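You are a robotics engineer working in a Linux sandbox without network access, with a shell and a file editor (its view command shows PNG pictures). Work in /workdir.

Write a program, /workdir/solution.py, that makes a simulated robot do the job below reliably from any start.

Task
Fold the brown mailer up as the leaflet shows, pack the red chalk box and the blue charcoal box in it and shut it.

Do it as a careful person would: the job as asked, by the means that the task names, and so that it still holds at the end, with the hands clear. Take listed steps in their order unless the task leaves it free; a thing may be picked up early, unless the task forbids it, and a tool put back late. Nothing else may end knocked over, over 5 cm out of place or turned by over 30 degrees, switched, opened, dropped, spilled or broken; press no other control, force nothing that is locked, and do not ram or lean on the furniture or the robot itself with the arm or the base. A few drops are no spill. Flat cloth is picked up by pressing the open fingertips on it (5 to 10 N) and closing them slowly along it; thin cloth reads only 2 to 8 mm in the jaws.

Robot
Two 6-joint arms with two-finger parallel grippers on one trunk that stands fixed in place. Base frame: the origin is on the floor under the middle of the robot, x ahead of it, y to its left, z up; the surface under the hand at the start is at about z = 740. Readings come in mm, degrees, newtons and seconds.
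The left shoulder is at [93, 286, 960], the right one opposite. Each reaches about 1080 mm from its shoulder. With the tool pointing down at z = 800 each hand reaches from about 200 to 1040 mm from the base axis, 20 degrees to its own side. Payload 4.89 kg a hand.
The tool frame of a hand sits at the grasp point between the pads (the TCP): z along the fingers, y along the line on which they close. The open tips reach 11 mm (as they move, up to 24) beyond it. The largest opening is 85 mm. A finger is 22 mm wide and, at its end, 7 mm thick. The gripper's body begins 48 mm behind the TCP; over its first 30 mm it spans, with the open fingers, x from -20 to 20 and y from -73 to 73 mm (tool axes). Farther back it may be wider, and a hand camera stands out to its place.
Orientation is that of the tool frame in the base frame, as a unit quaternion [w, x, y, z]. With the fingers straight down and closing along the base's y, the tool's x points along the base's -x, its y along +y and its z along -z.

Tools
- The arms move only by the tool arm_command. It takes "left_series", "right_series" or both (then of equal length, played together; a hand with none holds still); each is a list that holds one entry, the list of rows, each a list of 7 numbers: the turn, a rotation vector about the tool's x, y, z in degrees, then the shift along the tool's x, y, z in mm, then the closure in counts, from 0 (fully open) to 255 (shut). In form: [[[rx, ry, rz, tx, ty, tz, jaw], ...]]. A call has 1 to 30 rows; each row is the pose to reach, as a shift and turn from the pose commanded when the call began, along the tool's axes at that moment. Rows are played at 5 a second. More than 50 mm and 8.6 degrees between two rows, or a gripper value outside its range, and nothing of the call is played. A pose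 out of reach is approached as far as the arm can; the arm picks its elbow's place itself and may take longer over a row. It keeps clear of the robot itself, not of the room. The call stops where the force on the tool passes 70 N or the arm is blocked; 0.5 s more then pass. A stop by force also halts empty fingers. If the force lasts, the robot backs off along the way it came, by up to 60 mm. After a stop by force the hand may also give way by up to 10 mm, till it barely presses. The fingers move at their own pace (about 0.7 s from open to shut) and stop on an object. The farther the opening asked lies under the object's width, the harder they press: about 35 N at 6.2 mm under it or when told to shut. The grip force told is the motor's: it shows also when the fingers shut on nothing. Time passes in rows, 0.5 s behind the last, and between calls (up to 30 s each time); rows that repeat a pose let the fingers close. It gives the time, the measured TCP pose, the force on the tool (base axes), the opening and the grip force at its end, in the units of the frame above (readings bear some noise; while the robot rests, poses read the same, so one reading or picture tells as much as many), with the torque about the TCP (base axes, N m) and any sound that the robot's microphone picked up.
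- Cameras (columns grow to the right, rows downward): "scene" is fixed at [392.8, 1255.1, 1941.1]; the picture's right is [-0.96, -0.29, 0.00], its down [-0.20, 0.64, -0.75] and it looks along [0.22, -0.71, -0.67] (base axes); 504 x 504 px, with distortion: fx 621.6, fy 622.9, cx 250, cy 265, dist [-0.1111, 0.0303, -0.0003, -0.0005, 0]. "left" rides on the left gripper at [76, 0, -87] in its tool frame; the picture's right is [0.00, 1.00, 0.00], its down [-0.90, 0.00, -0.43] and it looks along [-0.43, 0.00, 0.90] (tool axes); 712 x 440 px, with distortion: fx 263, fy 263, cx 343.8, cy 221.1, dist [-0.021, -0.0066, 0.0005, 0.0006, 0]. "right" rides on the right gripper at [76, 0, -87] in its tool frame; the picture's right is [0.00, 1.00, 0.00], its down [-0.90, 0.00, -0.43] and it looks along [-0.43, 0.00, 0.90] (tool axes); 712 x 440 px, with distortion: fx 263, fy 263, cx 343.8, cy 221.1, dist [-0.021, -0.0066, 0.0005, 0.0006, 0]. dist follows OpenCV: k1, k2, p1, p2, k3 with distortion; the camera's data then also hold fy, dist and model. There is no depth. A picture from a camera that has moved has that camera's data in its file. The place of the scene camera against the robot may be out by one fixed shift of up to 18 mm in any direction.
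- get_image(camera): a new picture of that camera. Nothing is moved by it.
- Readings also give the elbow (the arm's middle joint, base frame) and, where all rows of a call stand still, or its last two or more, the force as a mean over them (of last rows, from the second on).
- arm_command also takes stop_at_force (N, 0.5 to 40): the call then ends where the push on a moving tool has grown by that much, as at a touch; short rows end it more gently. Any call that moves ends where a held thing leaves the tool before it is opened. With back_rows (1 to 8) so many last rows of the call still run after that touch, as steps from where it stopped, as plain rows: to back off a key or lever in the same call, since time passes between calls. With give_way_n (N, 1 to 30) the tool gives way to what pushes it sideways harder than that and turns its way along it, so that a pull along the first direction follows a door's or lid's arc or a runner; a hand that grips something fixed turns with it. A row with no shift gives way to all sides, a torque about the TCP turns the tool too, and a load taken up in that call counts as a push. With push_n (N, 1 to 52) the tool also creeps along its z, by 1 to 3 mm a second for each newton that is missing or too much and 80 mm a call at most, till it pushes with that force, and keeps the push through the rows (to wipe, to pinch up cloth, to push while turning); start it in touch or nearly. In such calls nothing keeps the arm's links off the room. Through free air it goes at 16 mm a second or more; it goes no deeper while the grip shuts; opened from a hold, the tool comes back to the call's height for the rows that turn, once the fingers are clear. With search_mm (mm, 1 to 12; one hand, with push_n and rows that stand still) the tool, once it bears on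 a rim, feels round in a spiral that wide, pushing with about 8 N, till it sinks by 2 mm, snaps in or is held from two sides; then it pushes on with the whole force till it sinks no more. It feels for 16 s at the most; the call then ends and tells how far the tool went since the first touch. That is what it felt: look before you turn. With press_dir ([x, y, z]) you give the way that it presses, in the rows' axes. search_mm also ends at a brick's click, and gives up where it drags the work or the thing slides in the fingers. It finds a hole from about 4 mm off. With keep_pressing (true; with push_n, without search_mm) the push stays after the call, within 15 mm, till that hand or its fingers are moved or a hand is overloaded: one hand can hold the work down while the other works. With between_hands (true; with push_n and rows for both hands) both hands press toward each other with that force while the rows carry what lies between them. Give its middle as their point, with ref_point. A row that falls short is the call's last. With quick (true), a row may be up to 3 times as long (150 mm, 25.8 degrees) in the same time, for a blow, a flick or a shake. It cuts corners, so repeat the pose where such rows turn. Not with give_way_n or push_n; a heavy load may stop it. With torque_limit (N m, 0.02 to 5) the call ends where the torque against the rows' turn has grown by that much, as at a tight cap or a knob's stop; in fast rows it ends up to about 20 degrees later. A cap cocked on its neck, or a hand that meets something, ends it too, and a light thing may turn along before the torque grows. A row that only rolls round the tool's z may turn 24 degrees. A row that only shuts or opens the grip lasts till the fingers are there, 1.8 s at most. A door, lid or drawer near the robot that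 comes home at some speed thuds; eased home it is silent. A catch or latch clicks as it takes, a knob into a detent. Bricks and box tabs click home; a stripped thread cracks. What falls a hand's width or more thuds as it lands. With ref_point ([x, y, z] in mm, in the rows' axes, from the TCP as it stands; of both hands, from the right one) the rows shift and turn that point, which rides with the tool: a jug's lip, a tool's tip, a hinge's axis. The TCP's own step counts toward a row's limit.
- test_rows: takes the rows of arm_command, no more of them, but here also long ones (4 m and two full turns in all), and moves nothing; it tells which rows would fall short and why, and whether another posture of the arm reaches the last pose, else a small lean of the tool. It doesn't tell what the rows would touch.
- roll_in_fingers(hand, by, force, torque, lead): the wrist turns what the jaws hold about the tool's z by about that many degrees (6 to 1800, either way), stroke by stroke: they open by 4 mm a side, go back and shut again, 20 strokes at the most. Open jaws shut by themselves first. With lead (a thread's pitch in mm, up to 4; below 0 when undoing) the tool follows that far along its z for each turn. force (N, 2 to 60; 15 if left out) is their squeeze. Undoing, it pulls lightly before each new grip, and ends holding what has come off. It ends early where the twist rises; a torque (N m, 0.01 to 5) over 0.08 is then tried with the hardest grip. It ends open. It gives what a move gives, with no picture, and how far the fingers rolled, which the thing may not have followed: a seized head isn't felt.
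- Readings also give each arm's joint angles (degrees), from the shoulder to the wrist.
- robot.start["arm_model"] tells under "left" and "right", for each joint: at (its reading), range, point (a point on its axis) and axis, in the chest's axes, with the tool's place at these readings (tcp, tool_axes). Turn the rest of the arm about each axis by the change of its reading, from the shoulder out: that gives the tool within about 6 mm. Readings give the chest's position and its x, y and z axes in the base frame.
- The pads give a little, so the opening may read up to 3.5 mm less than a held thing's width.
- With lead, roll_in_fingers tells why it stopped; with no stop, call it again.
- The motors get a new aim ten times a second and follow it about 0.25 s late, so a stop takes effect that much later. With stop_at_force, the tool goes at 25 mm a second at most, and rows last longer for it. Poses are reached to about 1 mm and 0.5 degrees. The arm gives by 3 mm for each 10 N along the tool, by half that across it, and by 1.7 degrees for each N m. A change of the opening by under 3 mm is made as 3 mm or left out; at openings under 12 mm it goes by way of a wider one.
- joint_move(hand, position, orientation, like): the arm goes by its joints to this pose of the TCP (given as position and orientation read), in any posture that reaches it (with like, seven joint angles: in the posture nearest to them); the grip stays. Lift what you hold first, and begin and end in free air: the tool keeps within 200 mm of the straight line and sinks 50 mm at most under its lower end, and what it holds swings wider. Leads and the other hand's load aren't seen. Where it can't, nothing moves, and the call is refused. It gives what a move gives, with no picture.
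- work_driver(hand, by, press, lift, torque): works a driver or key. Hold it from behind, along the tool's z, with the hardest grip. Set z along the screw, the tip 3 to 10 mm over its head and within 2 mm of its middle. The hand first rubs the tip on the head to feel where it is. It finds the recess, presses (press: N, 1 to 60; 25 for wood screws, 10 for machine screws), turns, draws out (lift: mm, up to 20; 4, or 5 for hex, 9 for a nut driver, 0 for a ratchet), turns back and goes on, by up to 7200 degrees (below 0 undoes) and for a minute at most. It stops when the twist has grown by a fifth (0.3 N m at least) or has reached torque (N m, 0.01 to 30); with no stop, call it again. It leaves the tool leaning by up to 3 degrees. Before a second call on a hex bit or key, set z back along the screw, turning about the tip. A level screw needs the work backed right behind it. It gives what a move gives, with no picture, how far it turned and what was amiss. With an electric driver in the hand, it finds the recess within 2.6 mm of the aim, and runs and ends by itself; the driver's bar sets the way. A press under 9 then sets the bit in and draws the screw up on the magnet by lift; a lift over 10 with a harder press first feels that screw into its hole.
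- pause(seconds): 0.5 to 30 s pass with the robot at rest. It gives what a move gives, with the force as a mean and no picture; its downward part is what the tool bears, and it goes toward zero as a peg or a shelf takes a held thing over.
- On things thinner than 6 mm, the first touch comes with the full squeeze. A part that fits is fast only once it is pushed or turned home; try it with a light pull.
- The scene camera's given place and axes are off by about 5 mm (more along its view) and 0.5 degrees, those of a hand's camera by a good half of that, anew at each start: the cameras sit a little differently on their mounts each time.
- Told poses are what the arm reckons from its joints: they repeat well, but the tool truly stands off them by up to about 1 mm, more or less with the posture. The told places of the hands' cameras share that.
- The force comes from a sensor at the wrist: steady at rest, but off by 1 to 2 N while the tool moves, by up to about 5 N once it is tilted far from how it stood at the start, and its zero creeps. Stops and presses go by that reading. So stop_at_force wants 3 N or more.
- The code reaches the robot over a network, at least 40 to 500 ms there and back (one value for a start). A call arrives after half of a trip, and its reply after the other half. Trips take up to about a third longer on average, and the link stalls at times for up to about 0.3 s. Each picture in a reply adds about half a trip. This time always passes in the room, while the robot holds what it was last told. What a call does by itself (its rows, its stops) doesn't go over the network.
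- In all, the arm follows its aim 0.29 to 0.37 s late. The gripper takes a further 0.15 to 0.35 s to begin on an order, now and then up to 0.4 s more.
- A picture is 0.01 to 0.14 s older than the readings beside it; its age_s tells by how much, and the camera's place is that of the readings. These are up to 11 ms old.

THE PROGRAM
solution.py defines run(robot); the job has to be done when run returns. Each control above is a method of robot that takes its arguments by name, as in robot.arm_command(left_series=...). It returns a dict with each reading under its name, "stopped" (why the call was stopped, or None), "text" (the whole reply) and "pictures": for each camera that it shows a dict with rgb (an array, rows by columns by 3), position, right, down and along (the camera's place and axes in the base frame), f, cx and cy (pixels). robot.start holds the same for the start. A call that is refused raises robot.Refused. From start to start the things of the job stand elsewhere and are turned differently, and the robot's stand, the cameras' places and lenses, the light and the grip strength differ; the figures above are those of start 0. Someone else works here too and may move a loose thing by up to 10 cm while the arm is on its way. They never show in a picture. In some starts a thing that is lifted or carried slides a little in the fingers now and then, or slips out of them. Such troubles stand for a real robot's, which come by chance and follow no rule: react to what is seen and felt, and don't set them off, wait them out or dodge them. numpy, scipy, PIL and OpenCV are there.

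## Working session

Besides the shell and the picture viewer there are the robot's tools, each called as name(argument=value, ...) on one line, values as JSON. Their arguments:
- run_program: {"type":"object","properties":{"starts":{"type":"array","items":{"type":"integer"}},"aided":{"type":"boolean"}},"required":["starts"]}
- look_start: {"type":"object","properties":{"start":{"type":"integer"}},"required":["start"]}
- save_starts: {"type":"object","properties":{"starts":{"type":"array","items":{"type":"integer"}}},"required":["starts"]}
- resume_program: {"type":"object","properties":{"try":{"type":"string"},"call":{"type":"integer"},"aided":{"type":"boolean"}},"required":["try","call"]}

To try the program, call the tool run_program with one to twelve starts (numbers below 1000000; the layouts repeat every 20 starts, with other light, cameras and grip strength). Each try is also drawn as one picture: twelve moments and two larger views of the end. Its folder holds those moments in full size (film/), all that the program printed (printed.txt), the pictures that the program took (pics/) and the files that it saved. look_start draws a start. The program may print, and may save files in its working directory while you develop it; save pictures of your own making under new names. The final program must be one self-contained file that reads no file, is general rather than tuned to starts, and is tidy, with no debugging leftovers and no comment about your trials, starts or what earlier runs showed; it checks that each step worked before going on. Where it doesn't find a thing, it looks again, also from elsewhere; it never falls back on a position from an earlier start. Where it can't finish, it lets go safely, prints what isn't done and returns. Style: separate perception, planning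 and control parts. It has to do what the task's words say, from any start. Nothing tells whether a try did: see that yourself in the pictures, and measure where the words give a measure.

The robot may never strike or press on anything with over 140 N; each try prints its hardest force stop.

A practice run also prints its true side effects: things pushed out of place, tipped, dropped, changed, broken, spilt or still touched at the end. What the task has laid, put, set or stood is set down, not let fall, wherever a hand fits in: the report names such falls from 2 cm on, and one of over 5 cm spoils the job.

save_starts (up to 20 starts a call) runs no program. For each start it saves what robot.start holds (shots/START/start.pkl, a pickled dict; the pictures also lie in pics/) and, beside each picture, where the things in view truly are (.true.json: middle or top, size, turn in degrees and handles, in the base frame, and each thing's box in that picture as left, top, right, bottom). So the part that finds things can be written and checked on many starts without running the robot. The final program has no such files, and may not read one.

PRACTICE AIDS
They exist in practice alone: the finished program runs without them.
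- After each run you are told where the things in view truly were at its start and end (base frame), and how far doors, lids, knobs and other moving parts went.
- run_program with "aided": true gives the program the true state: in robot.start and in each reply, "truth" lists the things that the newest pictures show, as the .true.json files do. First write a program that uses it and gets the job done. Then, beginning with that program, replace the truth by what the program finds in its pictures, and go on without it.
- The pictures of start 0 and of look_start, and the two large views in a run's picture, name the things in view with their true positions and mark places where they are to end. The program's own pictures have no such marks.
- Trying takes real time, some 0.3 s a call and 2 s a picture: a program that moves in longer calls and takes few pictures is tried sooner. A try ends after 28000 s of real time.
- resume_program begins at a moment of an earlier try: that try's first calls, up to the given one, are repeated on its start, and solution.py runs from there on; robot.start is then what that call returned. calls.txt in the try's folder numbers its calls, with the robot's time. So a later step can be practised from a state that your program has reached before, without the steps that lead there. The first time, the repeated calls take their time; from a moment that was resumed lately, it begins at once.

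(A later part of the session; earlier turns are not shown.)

View /workdir/runs/062_start25/film.png

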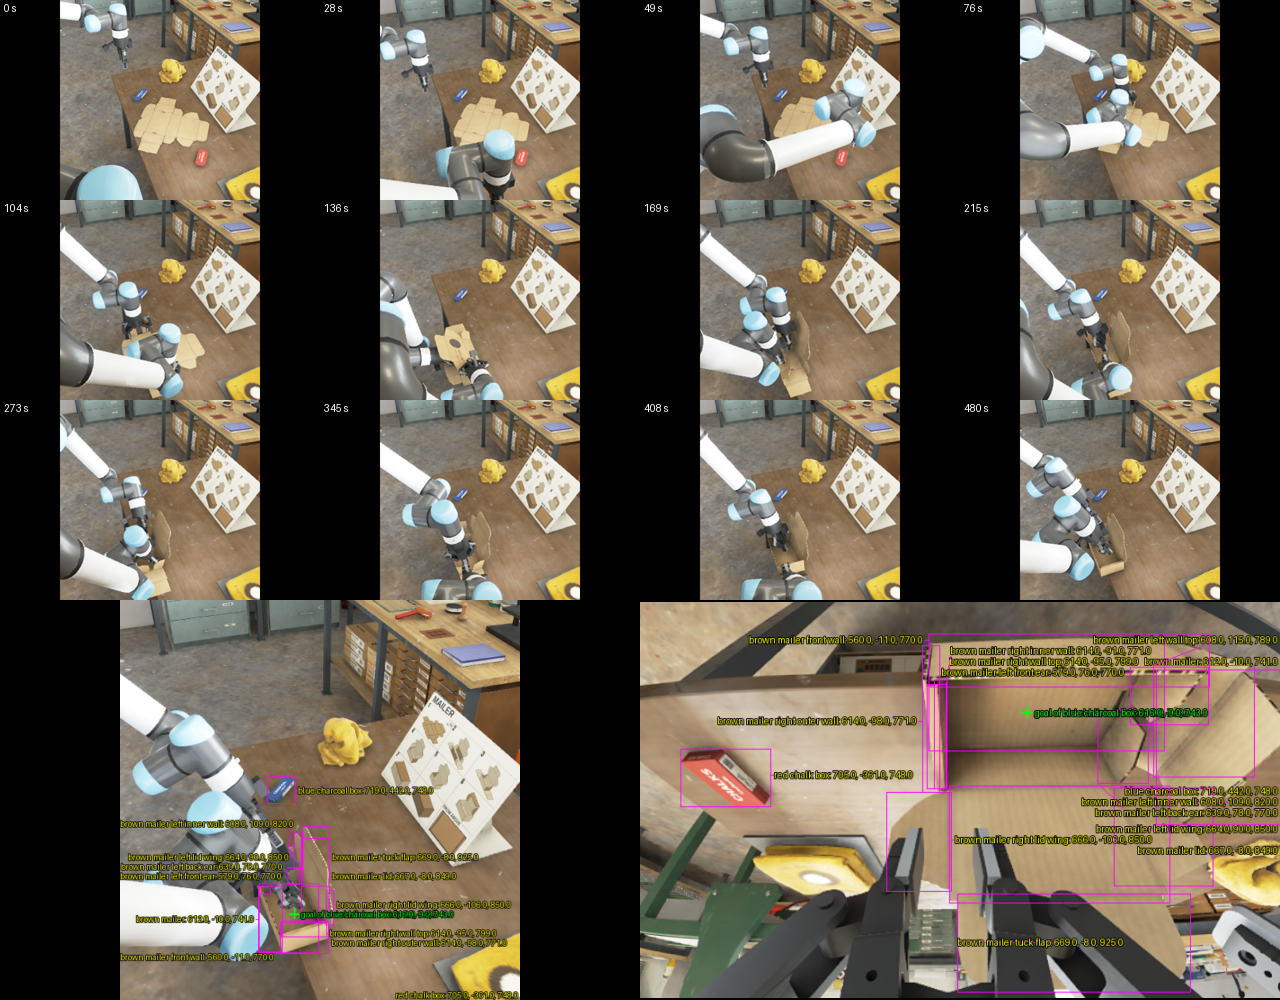

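```bash
cd /workdir && cat src/e_job.py
```

```text
# =============================================================================
# The job
# =============================================================================

TRIES = 3
LEAST_SPRING = 0.4          # a bent panel pushes back at least so hard


def attempt(what, action, tries=TRIES):
    """Repeat an action until it tells that it has worked."""
    if not any(action() for _ in range(tries)):
        raise Unfinished(f"could not {what}")


class Job:
    def __init__(self, robot):
        self.arms = Arms(robot)
        self.hands = self.arms.hands
        self.right, self.left = self.hands[RIGHT], self.hands[LEFT]
        self.table = TABLE_HEIGHT
        self.blank, self.boxes, self.work = None, {}, None
        self.tray_holder = None

    def steps(self):
        return [("find the things", self.survey),
                ("find the table's edge", self.feel_table),
                ("bring the blank to the edge", self.place_blank),
                ("fold the back wall up", self.fold_back_wall),
                ("fold the front wall up", self.fold_front_wall),
                ("fold the ears in", self.fold_ears),
                ("fold the side walls up", self.raise_sides),
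                ("roll the inner walls down", self.roll_sides),
                ("fold the lid's wings", self.fold_wings),
                ("fold the tuck flap", self.fold_tuck_flap),
                ("pack the blue charcoal box", lambda: self.pack(BLUE, first=True)),
                ("pack the red chalk box", lambda: self.pack(RED, first=False)),
                ("shut the lid", self.shut_lid)]

    def work_at(self, frame):
        self.work = frame
        for side, hand in self.hands.items():
            hand.frame = frame.seen_by(side)

    # --- Finding things ---

    def survey(self):
        blank, boxes = None, {}
        for index in range(len(vantage_points(RIGHT))):
            self.arms.move_both(lambda side: [vantage_points(side)[index]], base=True, dwell=2)
            pictures = [hand.picture() for hand in self.hands.values()]
            blank = blank or locate_blank(pictures, self.table)
            for box in (BLUE, RED):
                boxes[box] = boxes.get(box) or locate_box(pictures, box, self.table)
            if blank and all(boxes.values()):
                self.blank, self.boxes = blank, boxes
                return
        raise Unfinished("the flat mailer or a box is nowhere to be seen")

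    def search_box(self, hand, box):
        for pose in vantage_points(hand.side):
            hand.move(pose, base=True, dwell=2)
            if place := locate_box([hand.picture()], box, self.table):
                return place
        raise Unfinished(f"the {box.name} is nowhere to be seen")

    def feel_table(self):
        right, left = (self.feel_edge(hand) for hand in (self.right, self.left))
        self.table = (right[2] + left[2]) / 2
        edge = Frame(right + (left - right) * right[1] / (right[1] - left[1]),
                     bearing(right - left))
        self.work_at(edge.shifted(0, OVERHANG_AT, 0))

    def feel_edge(self, hand):
        """A point of the table's front edge, by a touch on its front and one on its top."""
        x, y = probing_lane(hand.side, self.blank, self.boxes)

        def at(x, z):
            return Pose((x, y, self.table + z), DOWN)

        hand.move(at(x, 160), base=True)
        for x in x - np.arange(TRIES + 1) * 50:
            hand.move(at(x, 40), at(x, 18), base=True, dwell=1)
            if not hand.feel(at(x, -14), force=5, base=True):
                break
            hand.back_off(0, 0, 30)
        x = hand.probe(at(x + 260, -14), speed=4)[0] + FINGER_HALF_WIDTH
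        hand.move(at(x - 25, -14), at(x - 25, 12), at(x + 15, 12), base=True, dwell=2)
        z = hand.probe(at(x + 15, -14), speed=1.5)[2]
        hand.move(at(x + 15, 160), base=True)
        return vec(x, y, z)

    # --- Placing the blank ---

    def place_blank(self):
        for doubt in range(2 * TRIES):
            route = blank_route(self.blank._replace(origin=vec(*self.blank.origin[:2], self.table)),
                                self.work)
            if self.clear_room(route):
                continue
            if self.slide_blank(first_stage(route)) and self.blank_is_at(self.work, 6 + doubt):
                return
            self.survey()
        raise Unfinished("the blank does not stay at the edge")

    def blank_is_at(self, place, tolerance):
        seen = refined_blank([hand.picture() for hand in self.hands.values()], place)
        return bool(seen) and same_place(seen, place, tolerance, 3)

    def clear_room(self, route):
        """Put aside what is in the way; tells whether anything was."""
        room = working_room(route, self.work)
        in_the_way = [box for box, place in self.boxes.items()
                      if clearance(box_rim(box, place), room) < 15]
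        for box in in_the_way:
            hand = self.hand_for(box)
            goal = parking_place(box, hand.side, self.work, room)
            try:
                start = self.pick(hand, box)
                end = box_grasp(box, goal, hand.side, GRIP_DEPTH).opened(hand.gap)
                hand.move(*carry_path(start, end)[:-1], base=True, speed=25, dwell=1)
                self.set_down(hand)
            except Slipped:
                self.lose_box(hand)
        if in_the_way:
            self.survey()
        return bool(in_the_way)

    def slide_blank(self, route):
        """Tells whether the blank was taken hold of; how far it has come is still to be seen."""
        clamp, start = Clamp(route, self.work), route[0]

        def at(frames, play=0.0, lift=0.0):
            return lambda side: [clamp.pose(side, frame, play, lift) for frame in frames]

        self.arms.move_both(at([start], 12, 130), base=True, dwell=2)
        if not self.blank_is_at(start, 9):
            return False
        self.arms.move_both(at([start], 12, 20), base=True, dwell=1)
        landed_on_something = self.arms.feel_both(at([start], 12, 1.5), 5, base=True)
        if landed_on_something:
            self.arms.move_both(at([start], 12, 130), base=True)
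            return False
        self.arms.move_both(lambda side: at([start], 12)(side) + at([start])(side), base=True,
                            speed=4, dwell=1)
        with suppress(Blocked):
            self.arms.move_both(at(route), base=True, dwell=3)
        end = clamp.reached(self.right.base_pose)
        self.arms.move_both(at([end], 6, 1), base=True, speed=3)
        self.arms.move_both(at([end], 6, 130), base=True, dwell=2)
        return True

    # --- Folding the tray ---

    def fold(self, hand, panel, stroke, strength=np.linalg.norm):
        attempt(f"bend the {panel}", lambda: strength(hand.stroke(stroke)) > LEAST_SPRING)

    def fold_in_grip(self, hand, panel, stroke):
        def gripped():
            hand.move(*stroke.approach)
            hand.move(stroke.approach[-1].opened(0), dwell=7)
            if abs(hand.width - CARD) < 2:
                return True
            hand.move(*stroke.approach[::-1])

        attempt(f"grip the {panel}", gripped)
        hand.stroke(stroke._replace(approach=[]))

    def fold_back_wall(self):
        """Pressing the overhanging front wall down tips the lid up, and a finger gets under it."""
        def bent():
            self.arms.move_both(BEFORE_SEESAW.get, dwell=3)
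            free = self.right.force
            self.left.move(SEESAW_DOWN, speed=6, dwell=1)
            self.right.move(BELOW_WING, speed=15)
            self.left.move(HOLD_FROM_FRONT.approach[0], speed=15)
            with self.left.holding(HOLD_FROM_FRONT):
                return np.linalg.norm(self.right.stroke(back_wall_stroke(), free)) > LEAST_SPRING

        self.arms.move_both(lambda side: [Pose((200, -50, 200), UPRIGHT)])
        attempt("bend the back wall", bent)

    def fold_front_wall(self):
        with self.left.holding(HOLD_FROM_ABOVE):
            self.fold(self.right, "front wall", front_wall_stroke())
        self.square_tray(self.right, LOOSE_FRONT_GRIP)
        self.right.move(REST)

    def fold_ears(self):
        for hand, holder in ((self.right, self.left), (self.left, self.right)):
            with holder.holding(HOLD_BASE):
                for end in (-1, 1):
                    self.fold(hand, f"{hand.name} ears", ear_stroke(end))
            if holder is self.left:
                holder.move(REST)

    def raise_sides(self):
        """The crease along the top of each is bent first, while its outer wall can be held flat."""
        for hand, holder in ((self.left, self.right), (self.right, self.left)):
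            with holder.holding(HOLD_FAR_PANEL):
                self.fold(hand, f"{hand.name} inner wall", side_stroke(TOP_HINGE, 95))
            with holder.holding(HOLD_BASE):
                if hand is self.right:
                    hand.move(*nudge_path(), speed=25)
                self.fold(hand, f"{hand.name} outer wall", side_stroke(SIDE_HINGE, 90))
            if holder is self.right:
                holder.move(REST)

    def roll_sides(self):
        with self.left.holding(HOLD_BASE):
            self.roll(self.right)
        self.latch(self.right, self.left)
        self.left.move(Pose((180, -10, 140), PINCH))
        self.roll(self.left)
        self.let_go_of_wall(self.right)
        self.latch(self.left, self.right)
        self.right.move(REST)
        self.left.move(WALL_GRIP.shifted(0, TRAY_SHIFT, 0), speed=15, dwell=2)
        self.work_at(self.work.shifted(0, TRAY_SHIFT, 0))
        self.tray_holder = self.left
        self.square_tray(self.right, FRONT_GRIP)

    def roll(self, hand):
        self.arms.clicks = 0
        for poses, speed in roll_legs():
            hand.move(*poses, speed=speed)
        self.pinch_wall(hand, WALL_GRIP)

    def pinch_wall(self, hand, grip):
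        hand.move(grip, dwell=8)
        if not -1.6 < hand.width - SIDE_WALL_THICKNESS < 4:
            raise Unfinished(f"the {hand.name} double wall is not between the fingers")

    def latch(self, hand, thumb):
        """The thumb bears on the wall's top while the pinch strokes the inner wall down, lets it
        sink and shuts again, which sends the tab into its slot."""
        def clicked():
            with thumb.holding(HOLD_FAR_WALL):
                hand.move(WALL_GRIP.shifted(0, 0, -11), speed=1.5, dwell=2)
                hand.grip(14, dwell=8)
                hand.move(WALL_GRIP.opened(14), speed=6)
                hand.move(WALL_GRIP, dwell=8)
            self.pinch_wall(hand, WALL_GRIP)
            return self.arms.clicks

        attempt(f"press the {hand.name} tab into its slot", clicked, tries=2 * TRIES)

    def let_go_of_wall(self, hand):
        hand.grip(ABOVE_WALL.gap, dwell=4)
        hand.move(ABOVE_WALL)

    def hold_tray(self, hand):
        """Pass the tray to this hand; the other lets go only then."""
        if self.tray_holder is not hand:
            hand.move(REST, ABOVE_WALL)
            hand.move(WALL_HOLD.opened(ABOVE_WALL.gap), speed=25)
            self.pinch_wall(hand, WALL_HOLD)
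            self.let_go_of_wall(self.tray_holder)
            self.tray_holder.move(REST)
            self.tray_holder = hand

    def move_tray(self, place):
        """Slide the tray, in its holder's pinch, to this place."""
        self.work_at(place)
        self.tray_holder.move(WALL_HOLD, speed=7, dwell=2)

    def square_tray(self, hand, grip):
        """A pinch of the front wall sets the tray square and in its place along the side walls."""
        holder, around = self.tray_holder, grip.opened(32)
        way = [around._replace(tip=tip) for tip in ((80, -52, 132), (*grip.tip[:2], 82), grip.tip)]
        hand.move(*way, speed=30)
        if holder:
            holder.grip(17, dwell=4)
            holder.move(WALL_HOLD.opened(17), speed=10)
        hand.move(grip, dwell=8)
        found = abs(hand.width - CARD) < 2
        hand.move(around, dwell=3)
        if holder:
            self.pinch_wall(holder, WALL_HOLD)
        hand.move(*way[::-1], speed=30)
        if not found:
            raise Unfinished("the front wall is not where it should be")

    # --- Preparing the lid ---

    def fold_wings(self):
        """A push on a stiff wing may bend the lid instead, so its crease is broken in a grip."""
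        for side in (RIGHT, LEFT):
            hand, wing = self.hands[side], f"{SIDE_NAME[side]} lid wing"
            self.hold_tray(self.hands[-side])
            hand.move(REST)
            self.fold_in_grip(hand, wing, wing_twist())
            self.fold(hand, wing, wing_stroke(), strength=lambda force: force @ -Y)

    def fold_tuck_flap(self):
        self.fold_in_grip(self.left, "tuck flap", tuck_stroke())

    # --- Boxes ---

    def hand_for(self, box):
        return self.left if self.boxes[box].origin[1] > self.work.origin[1] else self.right

    def pick(self, hand, box):
        """Take the box by its top; gives the pose (base frame) in which it was taken."""
        for _ in range(2 * TRIES):
            grasp = box_grasp(box, self.boxes[box], hand.side, GRIP_DEPTH)
            hand.move(grasp.shifted(0, 0, 190), grasp.shifted(0, 0, 110), base=True, dwell=2)
            place = locate_box([hand.picture()], box, self.table)
            if not (place and same_place(place, self.boxes[box], 25, 25, period=180)):
                self.boxes[box] = place or self.search_box(hand, box)
                continue
            self.boxes[box] = place
            grasp = box_grasp(box, place, hand.side, GRIP_DEPTH)
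            hand.move(grasp.shifted(0, 0, 35), base=True, speed=25, dwell=2)
            if not hand.feel(grasp, force=6, base=True):
                if self.grips(hand, box):
                    hand.carrying = box
                    return hand.base_pose
                hand.move(grasp, base=True, dwell=4)
            hand.move(grasp.shifted(0, 0, 60), base=True)
        raise Unfinished(f"the {box.name} can't be gripped")

    def grips(self, hand, box):
        hand.move(hand.base_pose.opened(box.width - 3.5), base=True, dwell=8)
        return abs(hand.width - box.width + 1) < 2 and hand.reading("gripper_force") > 3

    def set_down(self, hand):
        box, (x, y, _) = hand.carrying, hand.base_pose.tip
        hand.feel(hand.base_pose._replace(tip=vec(x, y, self.table + box.height - GRIP_DEPTH)),
                  force=4, speed=3, base=True)
        hand.carrying = None
        hand.grip(box.width + 16)
        hand.move(hand.base_pose.shifted(0, 0, 120), base=True)

    def lose_box(self, hand):
        hand.carrying = None
        hand.move(hand.base_pose.shifted(0, 0, 80), base=True)

    def pack(self, box, first):
        slot, home = slot_for(box, first), self.work

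        def put_in():
            hand = self.hand_for(box)
            self.hold_tray(self.hands[-hand.side])
            try:
                self.insert(hand, box, slot)
            except Slipped:
                self.lose_box(hand)
                self.free_fallen_box(hand, box, home)
                self.roll_flat(hand, box)
            return self.seen_in_tray(hand, box)

        attempt(f"put the {box.name} in", put_in, tries=2 * TRIES)
        self.move_tray(home)
        hand = self.hands[-self.tray_holder.side]
        if first:
            attempt(f"lay the {box.name} flat", lambda: self.settle(hand, box, 5, front=-21),
                    tries=2 * TRIES)
            self.push_back(hand, box, slot)
        attempt(f"lay the {box.name} flat", lambda: self.settle(hand, box, slot.y), tries=2 * TRIES)

    def seen_in_tray(self, hand, box):
        hand.move(VIEW, dwell=2)
        place = locate_box([hand.picture()], box, self.table + CARD)
        return place if place and between_walls(place, self.work) else None

    def insert(self, hand, box, slot):
        """A box that meets something on its way in is taken back to the table."""
        start = self.pick(hand, box)
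        beside, *over = map(hand.frame.pose_to_base, way_over_wall(slot, hand.gap))
        way = [*carry_path(start, beside), *over]
        hand.move(*way, base=True, speed=35, dwell=2)
        hand.feel(Pose(slot.tip, ACROSS, hand.gap), force=6)
        if hand.pose.tip[2] > slot.tip[2] + 12:
            hand.move(*way[::-1], base=True, speed=35, dwell=1)
            self.set_down(hand)
            return
        hand.carrying = None
        hand.grip(box.width + 4)
        hand.move(way[-1].opened(hand.gap), base=True, speed=15)

    def free_fallen_box(self, hand, box, home):
        """It may lean on the tray's wall. The tray is drawn away from under one that is outside,
        and one that is inside is taken out; then the tray sweeps a gap for the fingers."""
        def drawn_back(by):
            return home.shifted(-hand.side * by, 0, 0)

        self.move_tray(drawn_back(130))
        around, outside, clear, *_ = way_off_wall(box.width + 30)
        hand.move(clear, outside, dwell=3)
        hand.feel(around, force=5)
        if self.grips(hand, box):
            *way, end = way_off_wall(hand.gap)[1:]
            hand.move(*way, speed=20)
            hand.feel(end, force=15)
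            hand.grip(box.width + 16)
        hand.move(hand.pose.shifted(62, 0, 88), speed=15)
        hand.move(Pose((280, -14, 150), ACROSS))
        self.move_tray(home)
        self.move_tray(drawn_back(40))

    def roll_flat(self, hand, box):
        """A box that stands on its narrow side, in the tray or beside it, is rolled over."""
        for view in (VIEW.shifted(220, 0, 0), VIEW):
            hand.move(view, dwell=2)
            if place := locate_on_side([hand.picture()], box, self.table + CARD / 2):
                x, y, _ = hand.frame.to_local(place.origin)
                across = place.matrix[:, 1] @ hand.frame.matrix
                if self.feel_top(hand, max(x, 8), y) > box.width - 5:
                    hand.drag(*across * np.copysign(28, across[1] * (8 - y)))
                hand.back_off(0, 0, 70, speed=20)

    def feel_top(self, hand, x, y):
        """The height of what lies at this spot, where the shut fingers stay in touch."""
        hand.move(in_tray(y, CARRY_HEIGHT, x), in_tray(y, 56, x), dwell=3)
        hand.feel(in_tray(y, 16, x), force=3, speed=3)
        return hand.frame.to_local(hand.touch_point)[2]

    def push_back(self, hand, box, slot):
        hand.move(in_tray(-27, CARRY_HEIGHT), in_tray(-27, 30), speed=20, dwell=2)
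        end = slot.y - box.width / 2 - FINGER_THICKNESS
        if not hand.feel(in_tray(-27, 16), force=5, speed=4):
            hand.move(in_tray(-18, 14), in_tray(end, 14), speed=4, dwell=2)
            hand.move(in_tray(end - 3, 26), speed=6)
        hand.move(in_tray(0, 44), in_tray(0, CARRY_HEIGHT), speed=10)

    def settle(self, hand, box, goal_y, **limits):
        """Tells whether the box is seen in its place and felt to lie flat; if it isn't, it is
        slid that way by its top."""
        place = self.seen_in_tray(hand, box)
        if not place:
            return False
        x, y, _ = hand.frame.to_local(place.origin)
        spot_x, spot_y = np.clip(x + 10, 8, 50), np.clip(y + 6, -18, 20)
        flat = self.feel_top(hand, spot_x, spot_y) < CARD + box.height + 4
        settled = flat and lies_in_tray(box, place, self.work, **limits)
        if not settled:
            shift_y = goal_y - y if flat else min(goal_y - y, -20)
            hand.drag(-x, max(shift_y, -27 - spot_y), 0)
        hand.back_off(0, 0, 25)
        hand.move(in_tray(0, CARRY_HEIGHT))
        return settled

    # --- Shutting ---

    def shut_lid(self):
        holder = self.tray_holder
        hand = self.hands[-holder.side]
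        self.square_tray(hand, FRONT_GRIP)
        self.let_go_of_wall(holder)
        holder.move(REST)
        with holder.holding(HOLD_NEAR_WALL):
            if not (self.tuck_lid_in(hand, OPEN_LID) or self.tuck_lid_in(hand, AJAR_LID)):
                raise Unfinished("the lid does not stay shut")
        self.arms.move_both(lambda side: [REST.shifted(0, 0, 60)])

    def tuck_lid_in(self, hand, start):
        """Tells whether the lid went all the way down and does not follow the finger up."""
        approach, swing = lid_swing()
        hand.move(*approach)
        hand.move(*swing, speed=12)
        hand.move(*lid_tucking(start), speed=5, dwell=2)
        hand.press(12, dwell=20)
        down = hand.frame.to_local(hand.touch_point)[2] < WALL_HEIGHT + 1
        hand.back_off(0, 0, 9, speed=3)
        hand.grip(hand.gap, dwell=12)
        following = hand.force
        hand.move(hand.pose.shifted(0, 0, 110), dwell=8)
        return down and (following - hand.force)[2] < 2 * LEAST_SPRING

    def stand_clear(self):
        """Set down what is carried, let go, and raise both hands."""
        troubles = Unfinished, Slipped, self.arms.robot.Refused
        for hand in self.hands.values():
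            with suppress(*troubles):
                if hand.carrying:
                    self.set_down(hand)
                elif hand.width > hand.gap + 1:
                    hand.grip(min(hand.width + 16, FULL_GAP))
        with suppress(*troubles):
            self.arms.feel_both(lambda side: [self.hands[side].base_pose.shifted(0, 0, 120)],
                                force=40, base=True)


def run(robot):
    job = Job(robot)
    steps = job.steps()
    for index, (_, step) in enumerate(steps):
        try:
            step()
        except (Unfinished, robot.Refused) as trouble:
            print(f"Stopped: {trouble}. Not done: {', '.join(name for name, _ in steps[index:])}.")
            job.stand_clear()
            return
    print("The mailer is folded, packed and shut.")
```

```bash
cd /workdir; cat dev.py
```

```text
"""dev wrapper: logging, optional truth stubs"""
import sys,pickle,importlib,traceback,numpy as np
sys.path.insert(0,'/workdir')
import mailer as M
np.set_printoptions(precision=1,suppress=True,linewidth=200)
SHORT={'front wall':'F','back wall':'B','lid':'lid','tuck flap':'tuck'}
for w,c in(('right','r'),('left','l')):
    SHORT.update({f'{w} front ear':c+'fe',f'{w} back ear':c+'be',f'{w} lid wing':c+'wing',f'{w} outer wall':c+'out',f'{w} wall top':c+'top',f'{w} inner wall':c+'in'})
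class Spy:
    def __init__(s,robot,n=0):
        s.r=robot; s.start=robot.start; s.Refused=robot.Refused; s.n=n; s.T={}; s.old={}; s.job=None; s.step=''; s.pics=[]; s.f=open('log.txt','w'); s.pos={}
        s.absorb(robot.start)
    def log(s,*a): print(*a,file=s.f,flush=True)
    def absorb(s,r):
        t=r.get('truth') or []
        if isinstance(t,dict): t=t['things']
        for x in t: s.T[x['name'].replace('brown mailer ','')]=x
    def state(s):
        new={SHORT[n]:round(x['now']) for n,x in s.T.items() if 'now' in x and n in SHORT}
        w=s.job and s.job.work
        for n,k in(('brown mailer','M'),('blue charcoal box','blue'),('red chalk box','red')):
            x=s.T.get(n)
            if x:
                c=np.array(x['centre']); y=x['yaw']
                if w is not None: c=w.to_local(c); y=M.wrap(y-w.yaw)
                new[k]=(*[int(round(v)) for v in c],int(round(y)),x.get('tilt'))
        d=' '.join(f'{k}={v}'.replace(', ',',') for k,v in sorted(new.items()) if s.old.get(k,0)!=v); s.old=new; return d
    def __getattr__(s,name):
        def call(**kw):
            fr=[f for f in traceback.extract_stack() if f.filename.endswith('mailer.py') and f.name not in('play','send','move','<genexpr>','<lambda>','attempt','<listcomp>','picture','run')]
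            tag='.'.join(f.name for f in fr[-2:])
            r=getattr(s.r,name)(**kw); s.n+=1; s.absorb(r)
            hs=[h for h in('left','right') if h+'_series' in kw]
            o=' '.join(f"{h[0]}:F{np.array(r[h+'_ft_force'])} w{r[h+'_width']} g{r[h+'_gripper_force']}" for h in hs)
            ex=[l[:110] for l in r['text'].split('\n') if not l.startswith(('time','chest','left_','right_','left joints','right joints'))] if hs else [str(kw)]
            s.log(f"#{s.n} t{r.get('time')} {tag} {o} | {s.state()}",' '.join(ex)[:300])
            if name=='get_image':
                s.pics.append(dict(n=s.n,cam=kw['camera'],tag=tag,step=s.step,truth=dict(s.T),work=s.job.work and tuple(s.job.work),table=s.job.table,data={k:v for k,v in r['pictures'][kw['camera']].items() if k!='rgb'}))
                pickle.dump(s.pics,open('pics.pkl','wb'))
            return r
        return call
def stubs(spy,which):
    fr=lambda x,z:M.Frame(np.array([*x['centre'][:2],z]),x['yaw'])
    if 'blank' in which:
        M.locate_blank=lambda pics,z:fr(spy.T['brown mailer'],z)
        M.blank_still_at=lambda pics,f:M.same_place(fr(spy.T['brown mailer'],0),f,8,3)
    if 'box' in which: M.locate_box=lambda pics,box,z,*a,**k:box.name in spy.T and fr(spy.T[box.name],z) or None
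def run(robot,stub=(),last=None,resume=None,hook=None):
    st=None
    if resume:
        st=pickle.load(open(f'/workdir/runs/{resume[0]}/state.pkl','rb'))[resume[1]]
    spy=Spy(robot,st['n'] if st else 0); stubs(spy,stub)
    job=spy.job=M.Job(spy); states={}; steps=job.steps(); k0=0
    if st:
        k0=resume[1]; job.table=st['table']; job.blank=st['blank']; job.boxes=st['boxes']
        if st['work']: job.work_at(st['work'])
        job.tray_holder=st['holder'] and job.hands[st['holder']]
        for side,(tcp,axes,gap) in st['hands'].items(): h=job.hands[side]; h.tcp,h.axes,h.gap=tcp,axes,gap
        spy.T={**st['T'],**spy.T}
    _s=M.Hand.stroke
    def stroke(h,*a,**k):
        v=_s(h,*a,**k); spy.log(f'   spring {np.linalg.norm(v):.2f} {v}'); return v
    M.Hand.stroke=stroke
    for k,(name,step) in list(enumerate(steps))[k0:last]:
        states[k]=dict(n=spy.n,table=job.table,blank=job.blank,boxes=dict(job.boxes),work=job.work,holder=job.tray_holder and job.tray_holder.side,hands={s:(h.tcp,h.axes,h.gap) for s,h in job.hands.items()},T=dict(spy.T))
        pickle.dump(states,open('state.pkl','wb'))
        spy.step=name; spy.log(f'== {k} {name} (after call {spy.n})')
        try:
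            step()
            if hook: hook(job,k,spy)
        except (M.Unfinished,robot.Refused) as e:
            spy.log('STOPPED',e); print('STOPPED at',k,name,'call',spy.n,str(e)[:300]); job.stand_clear(); break
    spy.old={}; d=spy.state(); spy.log('END',d); print('calls',spy.n,d)
def attach(robot,run,step,n=0,holder=None):
    """a Job at an arbitrary moment of an earlier run (work frame from the start of that step)"""
    st=pickle.load(open(f'/workdir/runs/{run}/state.pkl','rb'))[step]
    spy=Spy(robot,n); job=spy.job=M.Job(spy); job.table=st['table']; job.blank=st['blank']; job.boxes=st['boxes']; job.work_at(st['work'])
    job.tray_holder=job.hands.get(holder or st['holder']); spy.T={**st['T'],**spy.T}
    if n==st['n']:
        for side,(tcp,axes,gap) in st['hands'].items(): h=job.hands[side]; h.tcp,h.axes,h.gap=tcp,axes,gap
    else:
        for h in job.hands.values(): h.gap=0 if h.width<1 else h.width
    _l=spy.log
    def log(*a): _l(*a); print(' '.join(map(str,a)).replace('stopped in row','stop')[:170])
    spy.log=log
    return job,spy
def attach_by_holder(robot,n,side,table=740.4):
    """a Job in a run without state.pkl: the work frame comes from the hand that holds the tray"""
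    spy=Spy(robot,n); job=spy.job=M.Job(spy); h=job.tray_holder=job.hands[side]
    for o in job.hands.values(): o.gap=0 if o.width<4 else o.width
    h.gap=7; P=h.base_pose; f=M.Frame(M.vec(0,0,0),-90.0,side)
    o=P.tip-f.to_base(M.WALL_HOLD.tip); job.table=o[2]; job.work_at(M.Frame(M.vec(o[0],0,o[2]),-90.0)); print('work',o)
    _l=spy.log
    def log(*a): _l(*a); print(' '.join(map(str,a)).replace('stopped in row','stop')[:190])
    spy.log=log; print(spy.state())
    _s=M.Hand.stroke
    def stroke(h,*a,**k):
        v=_s(h,*a,**k); spy.log(f'   spring {np.linalg.norm(v):.2f} {v}'); return v
    M.Hand.stroke=stroke
    return job,spy
```

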